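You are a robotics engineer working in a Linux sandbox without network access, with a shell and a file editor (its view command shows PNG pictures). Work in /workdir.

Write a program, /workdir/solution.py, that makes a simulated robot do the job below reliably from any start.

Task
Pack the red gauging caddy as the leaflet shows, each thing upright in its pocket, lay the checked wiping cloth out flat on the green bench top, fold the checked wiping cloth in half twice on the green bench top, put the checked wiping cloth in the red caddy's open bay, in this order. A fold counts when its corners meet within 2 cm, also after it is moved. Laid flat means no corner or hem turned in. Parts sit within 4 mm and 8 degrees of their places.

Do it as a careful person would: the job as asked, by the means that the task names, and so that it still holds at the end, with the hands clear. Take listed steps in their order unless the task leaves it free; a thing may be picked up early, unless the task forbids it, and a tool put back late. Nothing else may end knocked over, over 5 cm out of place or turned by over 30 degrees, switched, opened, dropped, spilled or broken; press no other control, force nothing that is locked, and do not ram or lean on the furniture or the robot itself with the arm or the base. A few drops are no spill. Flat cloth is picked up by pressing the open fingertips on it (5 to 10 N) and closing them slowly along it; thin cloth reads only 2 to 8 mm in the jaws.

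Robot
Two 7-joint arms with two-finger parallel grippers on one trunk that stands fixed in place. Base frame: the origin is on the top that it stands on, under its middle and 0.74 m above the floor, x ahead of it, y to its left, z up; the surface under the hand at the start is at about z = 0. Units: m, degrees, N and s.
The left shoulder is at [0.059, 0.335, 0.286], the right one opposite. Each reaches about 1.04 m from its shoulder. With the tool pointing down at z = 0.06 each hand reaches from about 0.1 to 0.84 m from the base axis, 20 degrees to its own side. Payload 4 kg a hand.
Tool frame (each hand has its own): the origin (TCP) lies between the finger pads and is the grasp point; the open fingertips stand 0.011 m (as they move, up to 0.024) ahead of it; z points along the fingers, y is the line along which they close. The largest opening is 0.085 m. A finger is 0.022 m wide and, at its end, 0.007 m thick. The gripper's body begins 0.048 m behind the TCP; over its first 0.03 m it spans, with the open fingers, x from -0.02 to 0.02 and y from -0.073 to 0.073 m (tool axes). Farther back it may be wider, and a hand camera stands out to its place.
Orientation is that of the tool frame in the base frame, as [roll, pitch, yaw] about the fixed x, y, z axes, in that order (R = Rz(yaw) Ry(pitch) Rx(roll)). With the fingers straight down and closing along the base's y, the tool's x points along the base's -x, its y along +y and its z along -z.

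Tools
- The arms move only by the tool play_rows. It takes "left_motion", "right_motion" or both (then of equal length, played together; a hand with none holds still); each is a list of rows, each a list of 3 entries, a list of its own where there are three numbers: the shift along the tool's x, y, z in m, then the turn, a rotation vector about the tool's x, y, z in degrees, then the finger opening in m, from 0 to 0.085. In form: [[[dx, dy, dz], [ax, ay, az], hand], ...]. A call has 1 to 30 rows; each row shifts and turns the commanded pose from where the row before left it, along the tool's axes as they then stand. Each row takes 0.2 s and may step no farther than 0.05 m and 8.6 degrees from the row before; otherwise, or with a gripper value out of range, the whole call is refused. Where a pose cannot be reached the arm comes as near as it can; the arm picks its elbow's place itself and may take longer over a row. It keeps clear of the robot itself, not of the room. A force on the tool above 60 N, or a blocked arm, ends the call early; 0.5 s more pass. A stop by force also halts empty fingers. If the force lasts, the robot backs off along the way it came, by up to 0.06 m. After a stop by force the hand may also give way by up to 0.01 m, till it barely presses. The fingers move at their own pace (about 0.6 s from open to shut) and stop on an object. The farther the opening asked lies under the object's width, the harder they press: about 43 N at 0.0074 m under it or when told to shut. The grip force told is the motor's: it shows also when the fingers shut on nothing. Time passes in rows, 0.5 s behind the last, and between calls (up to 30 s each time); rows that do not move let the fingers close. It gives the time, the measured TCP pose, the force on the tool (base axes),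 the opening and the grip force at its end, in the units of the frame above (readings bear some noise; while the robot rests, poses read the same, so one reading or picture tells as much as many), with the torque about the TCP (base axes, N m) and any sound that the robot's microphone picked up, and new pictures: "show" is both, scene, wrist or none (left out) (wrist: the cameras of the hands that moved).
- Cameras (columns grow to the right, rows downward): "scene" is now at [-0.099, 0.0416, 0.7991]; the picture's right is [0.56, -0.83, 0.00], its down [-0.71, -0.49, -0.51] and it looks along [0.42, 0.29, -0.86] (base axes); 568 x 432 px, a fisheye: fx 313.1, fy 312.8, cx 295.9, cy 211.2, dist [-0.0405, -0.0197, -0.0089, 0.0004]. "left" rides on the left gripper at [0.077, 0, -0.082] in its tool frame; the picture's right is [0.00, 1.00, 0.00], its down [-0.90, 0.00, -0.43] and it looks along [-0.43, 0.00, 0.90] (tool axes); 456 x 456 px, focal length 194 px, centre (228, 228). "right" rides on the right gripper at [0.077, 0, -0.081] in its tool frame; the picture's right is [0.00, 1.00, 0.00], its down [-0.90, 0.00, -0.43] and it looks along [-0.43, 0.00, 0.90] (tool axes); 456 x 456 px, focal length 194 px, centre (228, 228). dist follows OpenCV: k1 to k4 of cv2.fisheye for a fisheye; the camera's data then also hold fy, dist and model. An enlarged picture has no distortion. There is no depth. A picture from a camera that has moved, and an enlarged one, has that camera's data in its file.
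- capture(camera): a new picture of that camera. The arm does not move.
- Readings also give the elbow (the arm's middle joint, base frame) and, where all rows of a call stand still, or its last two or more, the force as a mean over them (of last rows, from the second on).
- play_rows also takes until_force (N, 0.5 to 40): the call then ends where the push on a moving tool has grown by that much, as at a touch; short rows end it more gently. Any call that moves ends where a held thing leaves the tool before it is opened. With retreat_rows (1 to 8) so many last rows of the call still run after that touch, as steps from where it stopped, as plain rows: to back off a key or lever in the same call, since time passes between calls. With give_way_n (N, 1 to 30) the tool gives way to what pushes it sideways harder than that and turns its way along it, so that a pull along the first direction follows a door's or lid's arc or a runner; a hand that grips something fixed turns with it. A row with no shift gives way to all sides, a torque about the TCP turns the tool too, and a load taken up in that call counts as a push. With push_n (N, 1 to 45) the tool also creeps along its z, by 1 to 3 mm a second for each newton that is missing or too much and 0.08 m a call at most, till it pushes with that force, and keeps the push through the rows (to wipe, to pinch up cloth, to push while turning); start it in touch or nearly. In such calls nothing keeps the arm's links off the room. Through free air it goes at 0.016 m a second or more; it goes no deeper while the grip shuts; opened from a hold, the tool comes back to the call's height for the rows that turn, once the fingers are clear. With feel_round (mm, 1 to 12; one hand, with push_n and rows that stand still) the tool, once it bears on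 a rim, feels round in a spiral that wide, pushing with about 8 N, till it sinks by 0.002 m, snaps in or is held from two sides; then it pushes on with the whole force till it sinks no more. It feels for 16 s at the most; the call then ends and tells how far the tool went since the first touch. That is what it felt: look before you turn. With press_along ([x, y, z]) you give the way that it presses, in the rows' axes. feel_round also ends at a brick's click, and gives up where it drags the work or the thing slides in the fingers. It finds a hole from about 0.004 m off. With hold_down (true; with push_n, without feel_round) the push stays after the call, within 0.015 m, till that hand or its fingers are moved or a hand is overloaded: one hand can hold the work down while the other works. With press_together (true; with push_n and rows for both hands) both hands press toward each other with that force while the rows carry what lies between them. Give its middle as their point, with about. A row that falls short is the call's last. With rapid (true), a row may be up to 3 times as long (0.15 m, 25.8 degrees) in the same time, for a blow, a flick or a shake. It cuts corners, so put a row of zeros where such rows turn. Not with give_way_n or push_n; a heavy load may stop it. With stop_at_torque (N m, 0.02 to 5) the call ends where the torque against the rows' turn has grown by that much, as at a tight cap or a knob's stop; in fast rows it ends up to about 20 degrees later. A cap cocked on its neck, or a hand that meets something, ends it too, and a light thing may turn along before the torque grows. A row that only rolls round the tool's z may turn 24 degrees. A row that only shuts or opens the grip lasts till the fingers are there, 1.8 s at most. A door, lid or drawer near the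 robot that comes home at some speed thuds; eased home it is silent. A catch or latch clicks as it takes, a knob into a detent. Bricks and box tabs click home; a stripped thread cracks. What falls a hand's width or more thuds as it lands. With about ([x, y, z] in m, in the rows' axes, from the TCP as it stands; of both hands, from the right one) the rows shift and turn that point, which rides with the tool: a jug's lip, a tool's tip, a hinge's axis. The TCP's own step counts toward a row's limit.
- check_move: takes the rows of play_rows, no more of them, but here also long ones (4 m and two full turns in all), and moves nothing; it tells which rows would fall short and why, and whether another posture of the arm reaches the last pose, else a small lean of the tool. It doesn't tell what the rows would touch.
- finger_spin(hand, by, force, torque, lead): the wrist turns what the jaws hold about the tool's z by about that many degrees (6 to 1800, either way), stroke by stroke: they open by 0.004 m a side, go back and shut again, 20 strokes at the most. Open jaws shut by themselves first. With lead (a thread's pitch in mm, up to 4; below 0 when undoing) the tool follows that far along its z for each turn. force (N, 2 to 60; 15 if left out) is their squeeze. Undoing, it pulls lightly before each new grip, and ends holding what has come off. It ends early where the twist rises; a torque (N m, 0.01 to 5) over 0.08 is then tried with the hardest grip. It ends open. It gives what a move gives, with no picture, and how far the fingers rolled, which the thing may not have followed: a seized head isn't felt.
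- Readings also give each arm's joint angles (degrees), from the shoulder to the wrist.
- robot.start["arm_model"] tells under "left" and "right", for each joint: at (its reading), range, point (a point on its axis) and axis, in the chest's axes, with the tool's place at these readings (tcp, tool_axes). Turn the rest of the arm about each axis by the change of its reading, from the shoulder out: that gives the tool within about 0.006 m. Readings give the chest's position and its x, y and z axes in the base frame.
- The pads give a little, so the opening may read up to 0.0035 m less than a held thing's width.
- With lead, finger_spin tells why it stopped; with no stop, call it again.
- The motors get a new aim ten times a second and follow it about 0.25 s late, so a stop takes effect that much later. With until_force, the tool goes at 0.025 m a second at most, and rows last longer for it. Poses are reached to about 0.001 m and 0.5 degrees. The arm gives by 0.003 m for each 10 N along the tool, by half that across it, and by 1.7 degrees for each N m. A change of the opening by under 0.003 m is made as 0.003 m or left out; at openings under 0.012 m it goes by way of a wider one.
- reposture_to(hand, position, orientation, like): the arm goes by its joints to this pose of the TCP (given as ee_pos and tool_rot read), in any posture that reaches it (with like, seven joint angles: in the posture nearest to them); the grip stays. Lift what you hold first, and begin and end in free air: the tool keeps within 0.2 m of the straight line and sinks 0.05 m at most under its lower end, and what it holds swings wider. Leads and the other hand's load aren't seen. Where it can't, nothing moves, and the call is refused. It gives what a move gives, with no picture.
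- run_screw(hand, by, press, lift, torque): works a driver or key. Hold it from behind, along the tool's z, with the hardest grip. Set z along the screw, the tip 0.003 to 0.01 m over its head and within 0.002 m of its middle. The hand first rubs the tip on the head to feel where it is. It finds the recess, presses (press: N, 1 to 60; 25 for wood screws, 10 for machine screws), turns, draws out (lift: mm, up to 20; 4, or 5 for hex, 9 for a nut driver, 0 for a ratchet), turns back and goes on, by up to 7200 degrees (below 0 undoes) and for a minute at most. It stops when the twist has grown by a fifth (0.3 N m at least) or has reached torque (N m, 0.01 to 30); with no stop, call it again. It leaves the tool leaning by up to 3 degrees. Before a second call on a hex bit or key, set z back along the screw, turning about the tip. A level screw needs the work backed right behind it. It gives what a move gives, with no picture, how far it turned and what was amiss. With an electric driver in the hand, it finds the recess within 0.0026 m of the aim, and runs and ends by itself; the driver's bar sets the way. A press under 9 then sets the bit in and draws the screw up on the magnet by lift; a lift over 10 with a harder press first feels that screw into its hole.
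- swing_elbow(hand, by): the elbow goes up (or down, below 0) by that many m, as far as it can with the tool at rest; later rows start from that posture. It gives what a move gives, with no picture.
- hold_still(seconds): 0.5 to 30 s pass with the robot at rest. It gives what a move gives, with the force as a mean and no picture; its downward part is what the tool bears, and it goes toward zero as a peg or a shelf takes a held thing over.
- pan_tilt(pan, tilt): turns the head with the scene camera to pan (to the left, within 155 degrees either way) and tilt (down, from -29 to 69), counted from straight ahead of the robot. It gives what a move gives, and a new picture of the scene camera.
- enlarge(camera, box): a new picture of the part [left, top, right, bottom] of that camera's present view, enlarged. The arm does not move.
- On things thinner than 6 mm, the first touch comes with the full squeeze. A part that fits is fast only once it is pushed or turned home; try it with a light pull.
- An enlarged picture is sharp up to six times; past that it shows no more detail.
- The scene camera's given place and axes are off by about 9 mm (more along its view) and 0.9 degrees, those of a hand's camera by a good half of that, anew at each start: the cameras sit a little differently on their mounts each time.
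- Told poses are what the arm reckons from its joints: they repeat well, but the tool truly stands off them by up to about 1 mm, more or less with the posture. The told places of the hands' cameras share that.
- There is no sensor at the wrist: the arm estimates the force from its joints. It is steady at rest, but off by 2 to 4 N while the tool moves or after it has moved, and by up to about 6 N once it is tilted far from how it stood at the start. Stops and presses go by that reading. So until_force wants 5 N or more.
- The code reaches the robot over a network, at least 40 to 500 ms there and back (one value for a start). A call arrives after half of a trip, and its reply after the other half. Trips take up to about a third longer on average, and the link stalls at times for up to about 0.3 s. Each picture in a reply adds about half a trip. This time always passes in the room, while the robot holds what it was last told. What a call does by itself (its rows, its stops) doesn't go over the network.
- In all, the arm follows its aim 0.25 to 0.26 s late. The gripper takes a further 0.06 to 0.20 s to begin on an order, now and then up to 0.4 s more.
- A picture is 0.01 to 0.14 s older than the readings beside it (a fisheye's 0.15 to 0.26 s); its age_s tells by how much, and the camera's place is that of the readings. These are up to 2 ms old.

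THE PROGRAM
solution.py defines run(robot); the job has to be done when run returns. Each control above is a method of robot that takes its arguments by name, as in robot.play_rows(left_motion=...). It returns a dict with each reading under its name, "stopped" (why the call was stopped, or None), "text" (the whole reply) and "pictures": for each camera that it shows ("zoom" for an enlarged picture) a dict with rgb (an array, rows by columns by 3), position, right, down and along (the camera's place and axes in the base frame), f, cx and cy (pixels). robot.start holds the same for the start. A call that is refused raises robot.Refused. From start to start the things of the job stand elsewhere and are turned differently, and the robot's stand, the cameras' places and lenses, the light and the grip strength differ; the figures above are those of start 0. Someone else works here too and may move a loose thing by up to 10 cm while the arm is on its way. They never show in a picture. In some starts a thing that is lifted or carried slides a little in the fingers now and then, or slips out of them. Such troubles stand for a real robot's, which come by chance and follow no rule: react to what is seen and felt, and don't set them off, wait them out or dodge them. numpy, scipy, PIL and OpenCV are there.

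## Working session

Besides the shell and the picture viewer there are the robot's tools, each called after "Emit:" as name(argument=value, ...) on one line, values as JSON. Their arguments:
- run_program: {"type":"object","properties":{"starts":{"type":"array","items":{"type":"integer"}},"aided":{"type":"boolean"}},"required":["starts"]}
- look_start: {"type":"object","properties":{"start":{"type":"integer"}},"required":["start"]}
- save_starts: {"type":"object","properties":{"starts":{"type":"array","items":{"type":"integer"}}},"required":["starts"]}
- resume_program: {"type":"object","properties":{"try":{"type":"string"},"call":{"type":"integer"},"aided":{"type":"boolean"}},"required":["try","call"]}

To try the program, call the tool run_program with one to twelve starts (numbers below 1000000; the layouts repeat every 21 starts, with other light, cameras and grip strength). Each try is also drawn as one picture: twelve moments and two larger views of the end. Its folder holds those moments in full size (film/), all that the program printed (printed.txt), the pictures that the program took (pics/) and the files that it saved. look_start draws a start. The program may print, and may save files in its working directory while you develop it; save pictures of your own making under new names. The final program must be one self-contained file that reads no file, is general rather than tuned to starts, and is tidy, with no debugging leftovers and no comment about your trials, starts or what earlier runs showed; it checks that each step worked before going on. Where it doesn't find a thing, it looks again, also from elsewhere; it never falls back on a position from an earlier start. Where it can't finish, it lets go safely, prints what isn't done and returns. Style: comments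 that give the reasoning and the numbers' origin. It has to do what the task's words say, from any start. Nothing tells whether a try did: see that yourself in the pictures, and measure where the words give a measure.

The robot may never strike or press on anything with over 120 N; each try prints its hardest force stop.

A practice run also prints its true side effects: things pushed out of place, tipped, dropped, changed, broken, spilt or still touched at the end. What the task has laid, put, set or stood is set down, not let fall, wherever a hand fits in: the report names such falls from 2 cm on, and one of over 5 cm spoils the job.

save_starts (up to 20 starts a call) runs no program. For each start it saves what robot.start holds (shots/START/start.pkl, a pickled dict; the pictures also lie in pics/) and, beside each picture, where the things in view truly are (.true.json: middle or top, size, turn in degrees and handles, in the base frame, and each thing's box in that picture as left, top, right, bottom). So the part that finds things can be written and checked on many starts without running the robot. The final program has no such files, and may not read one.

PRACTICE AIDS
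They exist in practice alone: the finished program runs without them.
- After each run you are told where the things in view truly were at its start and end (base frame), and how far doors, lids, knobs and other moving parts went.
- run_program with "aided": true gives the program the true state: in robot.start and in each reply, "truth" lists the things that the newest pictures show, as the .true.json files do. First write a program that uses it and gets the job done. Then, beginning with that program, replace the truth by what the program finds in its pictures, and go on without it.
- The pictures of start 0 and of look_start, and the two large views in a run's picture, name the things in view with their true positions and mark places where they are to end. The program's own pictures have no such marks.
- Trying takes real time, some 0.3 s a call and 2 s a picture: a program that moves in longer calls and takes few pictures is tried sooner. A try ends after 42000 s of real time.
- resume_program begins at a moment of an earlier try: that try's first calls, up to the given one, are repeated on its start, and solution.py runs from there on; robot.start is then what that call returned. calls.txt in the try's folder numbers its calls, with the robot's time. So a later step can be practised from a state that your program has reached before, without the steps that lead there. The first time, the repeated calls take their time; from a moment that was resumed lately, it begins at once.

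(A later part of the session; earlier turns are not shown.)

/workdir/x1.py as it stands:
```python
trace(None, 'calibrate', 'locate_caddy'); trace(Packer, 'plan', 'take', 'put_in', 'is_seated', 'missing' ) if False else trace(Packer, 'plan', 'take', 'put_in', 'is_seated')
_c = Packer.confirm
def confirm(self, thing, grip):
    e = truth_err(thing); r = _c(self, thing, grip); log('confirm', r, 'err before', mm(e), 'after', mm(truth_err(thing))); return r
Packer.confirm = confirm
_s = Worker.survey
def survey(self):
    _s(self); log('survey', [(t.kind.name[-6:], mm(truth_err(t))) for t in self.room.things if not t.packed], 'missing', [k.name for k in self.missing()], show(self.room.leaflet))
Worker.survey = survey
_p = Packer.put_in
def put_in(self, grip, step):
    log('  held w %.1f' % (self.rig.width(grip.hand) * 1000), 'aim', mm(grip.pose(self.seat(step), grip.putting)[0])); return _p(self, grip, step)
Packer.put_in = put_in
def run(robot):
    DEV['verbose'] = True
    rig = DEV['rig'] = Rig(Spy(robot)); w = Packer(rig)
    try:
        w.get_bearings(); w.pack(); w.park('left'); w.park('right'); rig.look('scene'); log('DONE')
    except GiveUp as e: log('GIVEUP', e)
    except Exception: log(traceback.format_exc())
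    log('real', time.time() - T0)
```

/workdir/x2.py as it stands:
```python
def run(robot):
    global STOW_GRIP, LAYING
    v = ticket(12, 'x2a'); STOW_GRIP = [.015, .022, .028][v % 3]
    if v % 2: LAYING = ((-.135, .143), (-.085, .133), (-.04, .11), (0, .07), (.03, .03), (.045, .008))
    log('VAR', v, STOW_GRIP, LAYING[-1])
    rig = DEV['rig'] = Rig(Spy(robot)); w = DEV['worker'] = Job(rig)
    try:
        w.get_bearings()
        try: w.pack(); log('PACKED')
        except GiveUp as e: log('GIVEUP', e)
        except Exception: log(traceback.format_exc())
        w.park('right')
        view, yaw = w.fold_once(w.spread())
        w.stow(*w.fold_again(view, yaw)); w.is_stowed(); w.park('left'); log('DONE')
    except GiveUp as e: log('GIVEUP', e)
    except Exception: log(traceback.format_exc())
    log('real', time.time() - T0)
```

View /tmp/a.png

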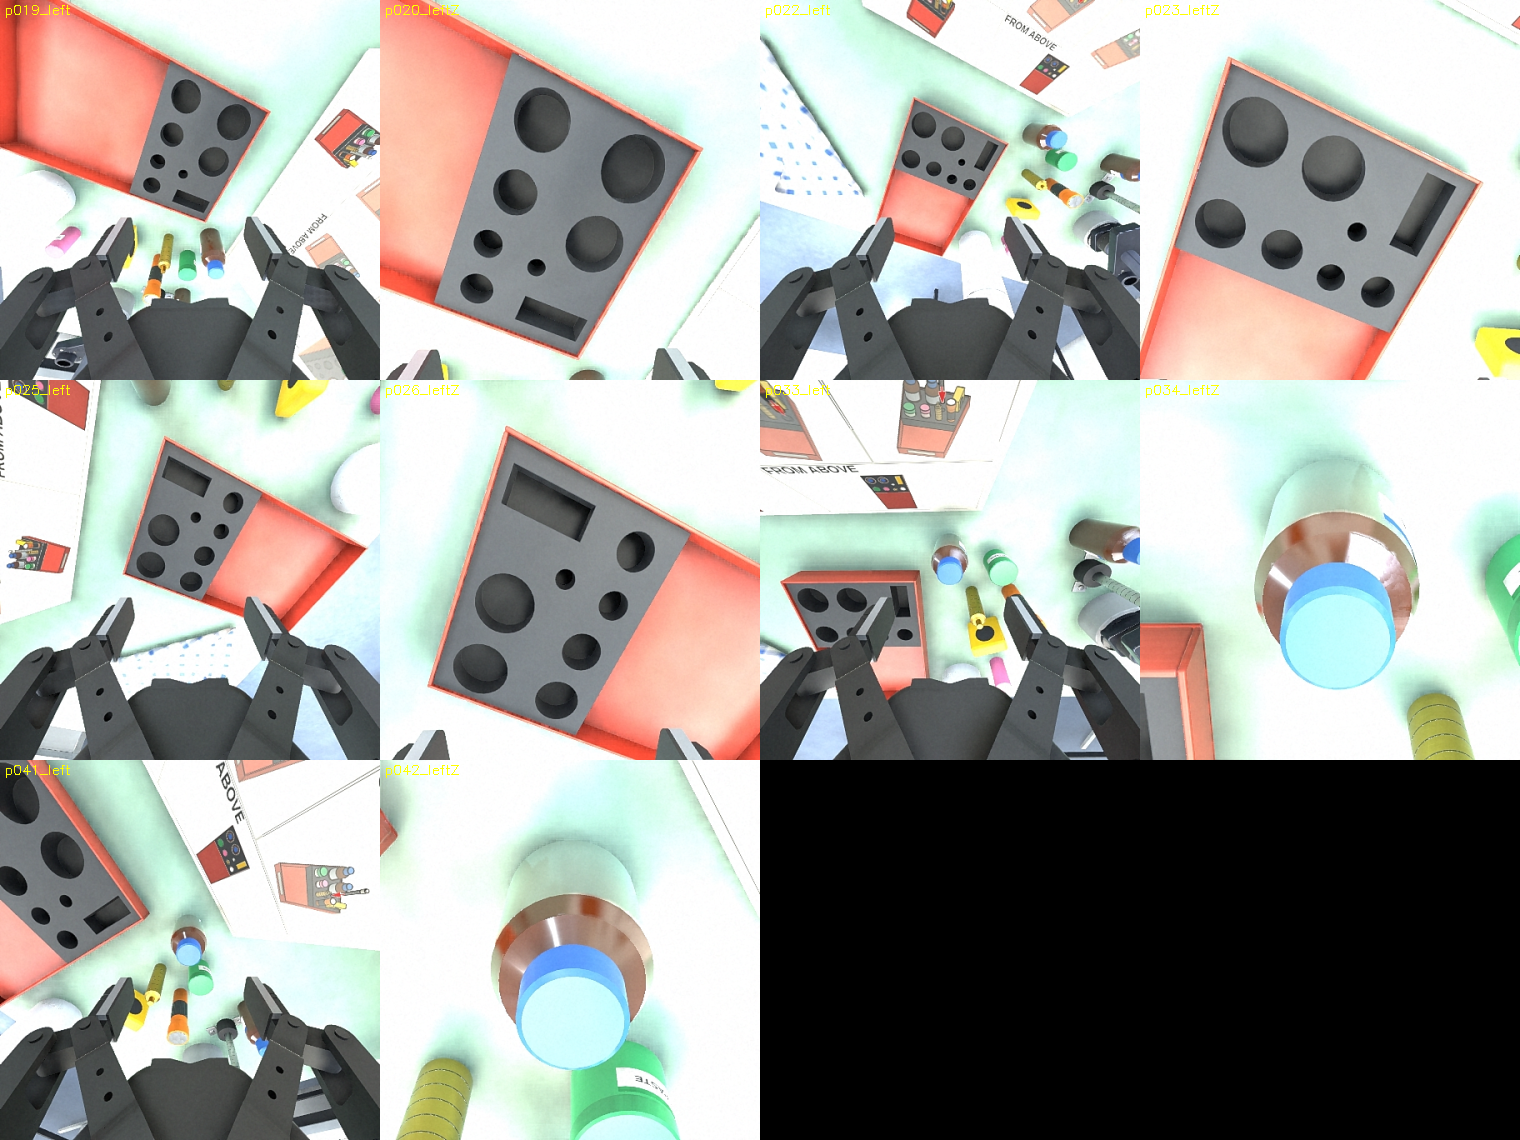

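```bash
cd /workdir; ls; wc -l src/*.py dev.py devc.py x1.py x2.py; cat src/p0*.py src/p1*.py
```

```text
cl.sh
col.py
cv.py
dev.py
devc.py
e1.py
e10.py
e11.py
e12.py
e13.py
e14.py
e15.py
e16.py
e17.py
e2.py
e3.py
e4.py
e5.py
e6.py
e7.py
e8.py
e9.py
fake.py
kin.py
lg.sh
lib0.py
lib1.py
lib2.py
lib3.py
lib4.py
lib5.py
lib6.py
meas.py
mk.py
mk2.py
mm.py
mont.py
off.py
pf.py
pics
pl.sh
plan.py
prof.py
runs
shots
solution.py
spyl.py
src
start0
t1.py
t2.py
t3.py
t4.py
t5.py
t6.py
vt.py
x1.py
x2.py
   324 src/p0.py
    96 src/p1.py
   315 src/p2.py
   590 src/p3.py
   150 src/p4.py
   161 src/p5.py
   222 src/p6.py
    16 src/p9.py
    79 dev.py
    59 devc.py
    21 x1.py
    17 x2.py
  2050 total
"""Pack the gauging caddy, then spread, fold and stow the wiping cloth.

Lengths are in metres and angles in degrees, in the robot's base frame unless
said otherwise. Every place is found in the pictures; only the sizes of the
things and of the robot are built in.
"""
import itertools
from dataclasses import dataclass

import cv2
import numpy as np
from scipy import ndimage
from scipy.optimize import least_squares
from scipy.spatial.transform import Rotation


class GiveUp(Exception):
    """A step has failed and cannot be put right."""


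# ---------------------------------------------------------------- geometry

UP = np.array([0.0, 0.0, 1.0])
NO_LEAN = np.zeros(3)
HANDS = ("left", "right")
OTHER = {"left": "right", "right": "left"}
SHOULDER = {"left": np.array([0.059, 0.335, 0.286]),
            "right": np.array([0.059, -0.335, 0.286])}
# From the arm model: the wrist lies 0.31 behind the TCP, and the elbow's range
# keeps it 0.245 to 0.729 from the shoulder. Both ends are given a margin.
WRIST_TO_TCP = 0.31
WRIST_RANGE = (0.258, 0.703)
OPEN = 0.085


def length(v):
    return float(np.linalg.norm(v))


def unit(v):
    return np.asarray(v, float) / length(v)


def flat(v):
    """The point or vector, or several, with the height taken away."""
    return np.asarray(v, float)[..., :2] @ np.eye(2, 3)


def bearing(v):
    return float(np.degrees(np.arctan2(v[1], v[0])))


def towards(angle):
    """The level unit vector with that bearing."""
    return np.array([np.cos(np.radians(angle)), np.sin(np.radians(angle)), 0.0 * angle])


def wrap(angle):
    return (angle + 180) % 360 - 180


def left_of(v):
    return np.array([-v[1], v[0], 0.0])


def yawed(angle):
    """The rotation matrix about the upright axis."""
    return np.array([towards(angle), towards(angle + 90), UP]).T


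def tilted(lean):
    """The rotation that tips the upright axis along `lean`, by its length."""
    return Rotation.from_rotvec(left_of(lean), degrees=True).as_matrix()


def attitude(heading, lean=NO_LEAN):
    """The tool's rotation: fingers down, its camera on the side away from
    `heading`, and then its body tipped along the level vector `lean`."""
    return tilted(lean) @ yawed(heading) @ np.diag([-1.0, 1.0, -1.0])


def heading_and_lean(rot):
    """The inverse of attitude()."""
    body = -rot[:, 2]
    spread = length(body[:2])
    lean = flat(body) / max(spread, 1e-9) * np.degrees(np.arctan2(spread, body[2]))
    return bearing(-(tilted(-lean) @ rot)[:, 0]), lean


def wrist_turn(hand, point, heading):
    """How far the last joint stands from its stop, 0 to 360. It cannot pass
    the heading that points straight away from the arm's own base."""
    return (heading - bearing(point - SHOULDER[hand])) % 360


def wrist_distance(hand, point, rot):
    return length(point - rot[:, 2] * WRIST_TO_TCP - SHOULDER[hand])


def in_reach(hand, point, rot):
    return WRIST_RANGE[0] <= wrist_distance(hand, point, rot) <= WRIST_RANGE[1]


def lean_to_reach(hand, point):
    """The least lean, to or from the arm's base, that brings a TCP in reach."""
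    outward = unit(flat(point - SHOULDER[hand]))
    for angle in sorted(range(-60, 45), key=abs):
        rot = attitude(0, outward * angle)
        if in_reach(hand, point, rot):
            return outward * angle
    return NO_LEAN


def fingertip(opening):
    """How far the fingertips stand ahead of the TCP. They swing on links of
    0.057, from 0.011 when open to 0.024 when shut."""
    return 0.024 - 0.057 * (0.995 - np.sqrt(1 - (opening / 0.114 - 0.1) ** 2))


@dataclass
class Place:
    """Where something stands: its foot's middle and its turn."""
    at: np.ndarray
    yaw: float = 0.0

    def world(self, points):
        return np.asarray(points) @ yawed(self.yaw).T + self.at

    def local(self, points):
        return (np.asarray(points) - self.at) @ yawed(self.yaw)

    def moved(self, change):
        """This place shifted by change[:2] and turned by change[2], if given."""
        return Place(self.at + flat(change), self.yaw + sum(change[2:]))


# ---------------------------------------------------------------- pictures

class Picture:
    """A picture with its camera's place, corrected by the mount's error: a
    shift and a rotation vector (radians) in the axes of `carrier`."""

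    def __init__(self, data, carrier, error):
        self.data = data
        self.rgb = data["rgb"].astype(np.float32)
        self.carrier = carrier
        self.correct(error)

    def correct(self, error):
        data = self.data
        twist = Rotation.from_rotvec(self.carrier @ error[3:]).as_matrix()
        self.eye = np.array(data["position"]) + self.carrier @ error[:3]
        self.axes = np.array([data["right"], data["down"], data["along"]]) @ twist.T

    def pixel(self, points):
        """Column and row of points; whole numbers are the pixels' middles."""
        data = self.data
        seen = (points - self.eye) @ self.axes.T
        if data.get("model") == "fisheye":
            radius = np.maximum(np.hypot(seen[..., 0], seen[..., 1]), 1e-9)
            angle = np.arctan2(radius, seen[..., 2])
            bend = 1 + sum(k * angle ** (2 * i + 2) for i, k in enumerate(data["dist"]))
            # Beyond 1.1 rad the lens formula folds back into the picture.
            scale = np.where(angle < 1.1, angle * bend / radius, 1e6)
        else:
            scale = 1 / np.maximum(seen[..., 2], 1e-6)
        focal = [data["f"], data.get("fy", data["f"])]
        return seen[..., :2] * scale[..., None] * focal + [data["cx"] - 0.5, data["cy"] - 0.5]

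    def on_level(self, pixels, height):
        """Where the rays of pixels meet a level (for pictures without distortion)."""
        data = self.data
        slope = (pixels + 0.5 - [data["cx"], data["cy"]]) / data["f"]
        rays = slope @ self.axes[:2] + self.axes[2]
        return self.eye + rays * ((height - self.eye[2]) / rays[..., 2])[..., None]


def tones(rgb):
    """Lightness, warmth and greenness, as logarithms: exposure and colour cast
    then only add a constant to each."""
    red, green, blue = np.moveaxis(np.log(rgb + 4), -1, 0)
    return np.stack([green, (red - blue) / 2, green - (red + blue) / 2], -1)


BENCH_WARM, BENCH_GREEN = -0.03, 0.14  # the bench top's tones next to white paper


class TopView:
    """A picture redrawn on a level plane, as a map with square cells. Taller
    things appear as the shadows that a lamp at the camera would cast."""

    def __init__(self, picture, centre, half, cell, height=0.0):
        self.eye, self.cell, self.height = picture.eye, cell, height
        self.origin = flat(centre) - [half, half, -height]
        size = int(2 * half / cell) + 1
        self.grid = self.points(np.dstack(np.meshgrid(np.arange(size), np.arange(size))))
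        source = picture.pixel(self.grid).astype(np.float32)
        limit = np.array(picture.rgb.shape[1::-1]) - 1
        self.seen = ((source >= 0) & (source <= limit)).all(-1)
        self.rgb = cv2.remap(picture.rgb, np.clip(source, -9, 9999), None, cv2.INTER_LINEAR)
        # The bench top serves as the grey card for exposure and colour cast.
        raw = tones(cv2.GaussianBlur(self.rgb, (0, 0), 0.8))
        sample = tones(cv2.blur(picture.rgb, (5, 5))[::4, ::4]).reshape(-1, 3)
        bench = ((sample[:, 0] > 4.0) & (abs(sample[:, 1] - BENCH_WARM) < 0.14)
                 & (abs(sample[:, 2] - 0.16) < 0.08))
        card = np.median(sample[bench], 0) if bench.sum() > 50 else [4.9, BENCH_WARM, BENCH_GREEN]
        self.light, self.warm, self.green = np.moveaxis(raw - card + [0, BENCH_WARM, BENCH_GREEN], -1, 0)

    def points(self, cells):
        cells = np.asarray(cells, float)
        return self.origin + self.cell * np.concatenate([cells, cells[..., :1] * 0], -1)

    def cells(self, points):
        """The cells that hide, or are hidden by, points at any height."""
        rays = points - self.eye
        stretch = (self.height - self.eye[2]) / np.minimum(rays[..., 2:], -1e-3)
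        return (self.eye + rays * stretch - self.origin)[..., :2] / self.cell

    def read(self, layer, points, outside=0.0):
        cells = self.cells(points)
        return ndimage.map_coordinates(np.asarray(layer, np.float32), [cells[..., 1], cells[..., 0]],
                                       order=1, cval=outside)

    def coloured(self, hue, span, strength):
        """Cells whose hue (0 orange, 90 green, 180 blue) is that, and strong enough."""
        off = wrap(np.degrees(np.arctan2(self.green, self.warm)) - hue)
        return self.seen & (abs(off) < span) & (np.hypot(self.green, self.warm) > strength)

    def bench(self):
        return (self.seen & (abs(self.green - BENCH_GREEN) < 0.075) & (abs(self.warm - BENCH_WARM) < 0.1)
                & (self.light > -0.9))

    def disc(self, diameter):
        size = 2 * max(1, round(diameter / self.cell / 2)) + 1
        return cv2.getStructuringElement(cv2.MORPH_ELLIPSE, (size, size))

    def opened(self, mask, diameter):
        """The mask without its parts narrower than that."""
        return cv2.morphologyEx(mask.astype(np.uint8), cv2.MORPH_OPEN, self.disc(diameter)) > 0

    def closed(self, mask, diameter):
        """The mask with its gaps narrower than that filled."""
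        return cv2.morphologyEx(mask.astype(np.uint8), cv2.MORPH_CLOSE, self.disc(diameter)) > 0

    def grown(self, mask, diameter):
        return cv2.dilate(mask.astype(np.uint8), self.disc(diameter)) > 0

    def silhouette(self, points):
        """The mask of the cells that a convex body covers."""
        mask = np.zeros(self.seen.shape, np.uint8)
        corners = np.clip(hull(self.cells(points)), -30000, 30000)
        return cv2.fillConvexPoly(mask, np.round(corners).astype(np.int32), 1) > 0

    def blobs(self, mask, least_area):
        """The outlines of a mask's connected parts, as cells, largest first."""
        found, _ = cv2.findContours(mask.astype(np.uint8), cv2.RETR_EXTERNAL, cv2.CHAIN_APPROX_SIMPLE)
        found = [c[:, 0].astype(np.float32) for c in found
                 if cv2.contourArea(c) * self.cell ** 2 > least_area]
        return sorted(found, key=cv2.contourArea, reverse=True)


def hull(cells):
    return cv2.convexHull(np.asarray(cells, np.float32))[:, 0]


def overlap(one, other):
    """The shared area of two convex outlines over the area that either covers."""
    shared, _ = cv2.intersectConvexConvex(one, other)
    return shared / max(cv2.contourArea(one) + cv2.contourArea(other) - shared, 1e-9)


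COMPASS = np.array([towards(a)[:2] for a in range(0, 360, 10)]).T


def fit_outline(view, blob, points, start, turns, tolerance):
    """Shift (and turn) a convex body until its silhouette reaches as far as the
    blob in every direction. Directions that are off by more than the tolerance
    count little, so a part may be hidden. Gives the place and the overlap."""
    reach = (blob @ COMPASS).max(0) + 0.5

    def outline(change):
        return view.cells(start.moved(change).world(points))

    def misfit(change):
        return ((outline(change) @ COMPASS).max(0) - reach) * view.cell

    steps = np.array([0.0002, 0.0002, 0.2][:2 + turns])
    change = np.zeros(len(steps))
    for softness in (8, 4, 2, 1, 1, 1):
        error = misfit(change)
        slopes = np.array([misfit(change + step) - error for step in np.diag(steps)]).T
        weight = 1 / np.hypot(1, error / (tolerance * softness))
        change = change - steps * np.linalg.lstsq(slopes * weight[:, None], error * weight, rcond=1e-3)[0]
    return start.moved(change), overlap(hull(outline(change)), hull(blob))


def climb(score, place, step, least):
    """The nearest best place, by steps that halve whenever none of them helps."""
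    best = score(place)
    while step >= least:
        tries = [place.moved(np.multiply(way, [step, step, step * 400]))
                 for way in itertools.product((-1, 0, 1), repeat=3) if any(way)]
        scores = [score(other) for other in tries]
        if max(scores) > best:
            best, place = max(scores), tries[int(np.argmax(scores))]
        else:
            step /= 2
    return place, best


def fit_marks(view, marks, starts):
    """The place where a thing's marks (pairs of a mask and of points that should
    lie in it) fit best, and the share that do. Blurred masks draw it near first."""
    fits = [(place, 0.0) for place in starts]
    for blur, keep in ((0.015, 6), (0.007, 3), (0.003, 1)):
        layers = [(cv2.GaussianBlur(mask.astype(np.float32), (0, 0), blur / view.cell), points)
                  for mask, points in marks]

        def score(place):
            return np.mean([view.read(layer, place.world(points)).mean() for layer, points in layers])

        places = sorted((place for place, _ in fits), key=score, reverse=True)[:keep]
        fits = [climb(score, place, blur, blur / 4) for place in places]
    return fits[0] if fits else (None, 0.0)


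# ---------------------------------------------------------------- moving and looking

class Rig:
    """The robot, driven by poses in the base frame. A way is a list of stations:
    the TCP's place, the tool's rotation and the opening (None: as before)."""

    def __init__(self, robot):
        self.robot = robot
        self.last = robot.start
        self.asked = {hand: OPEN for hand in HANDS}
        self.mount = {camera: np.zeros(6) for camera in HANDS + ("scene",)}

    def pose(self, hand):
        rot = Rotation.from_euler("xyz", self.last[hand + "_tool_rot"], degrees=True)
        return np.array(self.last[hand + "_ee_pos"]), rot.as_matrix()

    def is_at(self, hand, point, within):
        return length(self.pose(hand)[0] - point) < within

    def width(self, hand):
        return self.last[hand + "_grip_width"]

    def rows(self, ways, step, turn):
        """Rows for one or both hands along their ways, in step with each other.
        The tool turns the way round that keeps the last joint off its stop."""
        rows = {hand: [] for hand in ways}
        now = {hand: (*self.pose(hand), self.asked[hand]) for hand in ways}
        for stations in zip(*ways.values()):
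            legs, count = {}, 1
            for hand, (goal, rot, opening) in zip(ways, stations):
                point, before, was = now[hand]
                now[hand] = (goal, before if rot is None else rot, was if opening is None else opening)
                (heading, lean), (new_heading, new_lean) = map(heading_and_lean, (before, now[hand][1]))
                swing = (wrist_turn(hand, goal, new_heading) - wrist_turn(hand, point, heading)
                         + wrap(bearing(goal - SHOULDER[hand]) - bearing(point - SHOULDER[hand])))
                legs[hand] = (goal - point, before, heading, swing, lean, new_lean - lean)
                angle = 1.03 * np.hypot(swing, length(new_lean - lean))
                count = max(count, int(np.ceil(max(length(goal - point) / step, angle / turn))))
            for hand, (shift, rot, heading, swing, lean, tip) in legs.items():
                for share in np.arange(1, count + 1) / count:
                    after = attitude(heading + swing * share, lean + tip * share)
                    rows[hand].append([(rot.T @ shift / count).tolist(),
                                       Rotation.from_matrix(rot.T @ after).as_rotvec(degrees=True).tolist(),
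                                       float(now[hand][2])])
                    rot = after
        return rows

    def play(self, rows, **options):
        """Play rows, 30 to a call. Gives the reason for an early stop, or None."""
        for first in range(0, len(next(iter(rows.values()))), 30):
            part = {hand + "_motion": rows[hand][first:first + 30] for hand in rows}
            self.last = self.robot.play_rows(**part, **options)
            for hand in rows:
                self.asked[hand] = part[hand + "_motion"][-1][2]
            if self.last["stopped"]:
                return self.last["stopped"]
        return None

    def move(self, hand, way, step=0.045, turn=8.3, **options):
        """A row may step 0.05 and turn 8.6 degrees; the defaults stay just under."""
        return self.play(self.rows({hand: way}, step, turn), **options)

    def jaws(self, hand, openings, **options):
        """Stand still and go through these openings, one to a row."""
        return self.play({hand: [[[0, 0, 0], [0, 0, 0], float(w)] for w in openings]}, **options)

    def rise(self, hand, height, opening=None):
        """Go straight up to that height, unless the TCP is higher already."""
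        point = self.pose(hand)[0]
        return self.move(hand, [(flat(point) + UP * max(height, point[2]), None, opening)])

    def can_follow(self, hand, way):
        rows = self.rows({hand: way}, 1.0, 60)[hand]
        try:
            reply = self.robot.check_move(**{hand + "_motion": rows})
        except self.robot.Refused:
            return False
        return not reply.get(hand + " hand would fall short")

    def picture(self, camera, data):
        axes = np.array([data["right"], data["down"], data["along"]]).T
        return Picture(data, axes if camera == "scene" else self.pose(camera)[1], self.mount[camera])

    def look(self, camera):
        return self.picture(camera, self.robot.capture(camera=camera)["pictures"][camera])

    def look_closely(self, camera, wide, points):
        """An enlarged picture of the part of `wide` that shows these points."""
        pixels = wide.pixel(points)
        size = np.array(wide.rgb.shape[1::-1])
        half = int(np.clip(np.ptp(pixels, axis=0).max() / 2 + 6, 40, size.min() // 2))
        x, y = np.clip((pixels.min(0) + pixels.max(0)) / 2, half, size - half).astype(int).tolist()
        reply = self.robot.enlarge(camera=camera, box=[x - half, y - half, x + half, y + half])
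        return self.picture(camera, reply["pictures"]["zoom"])
```

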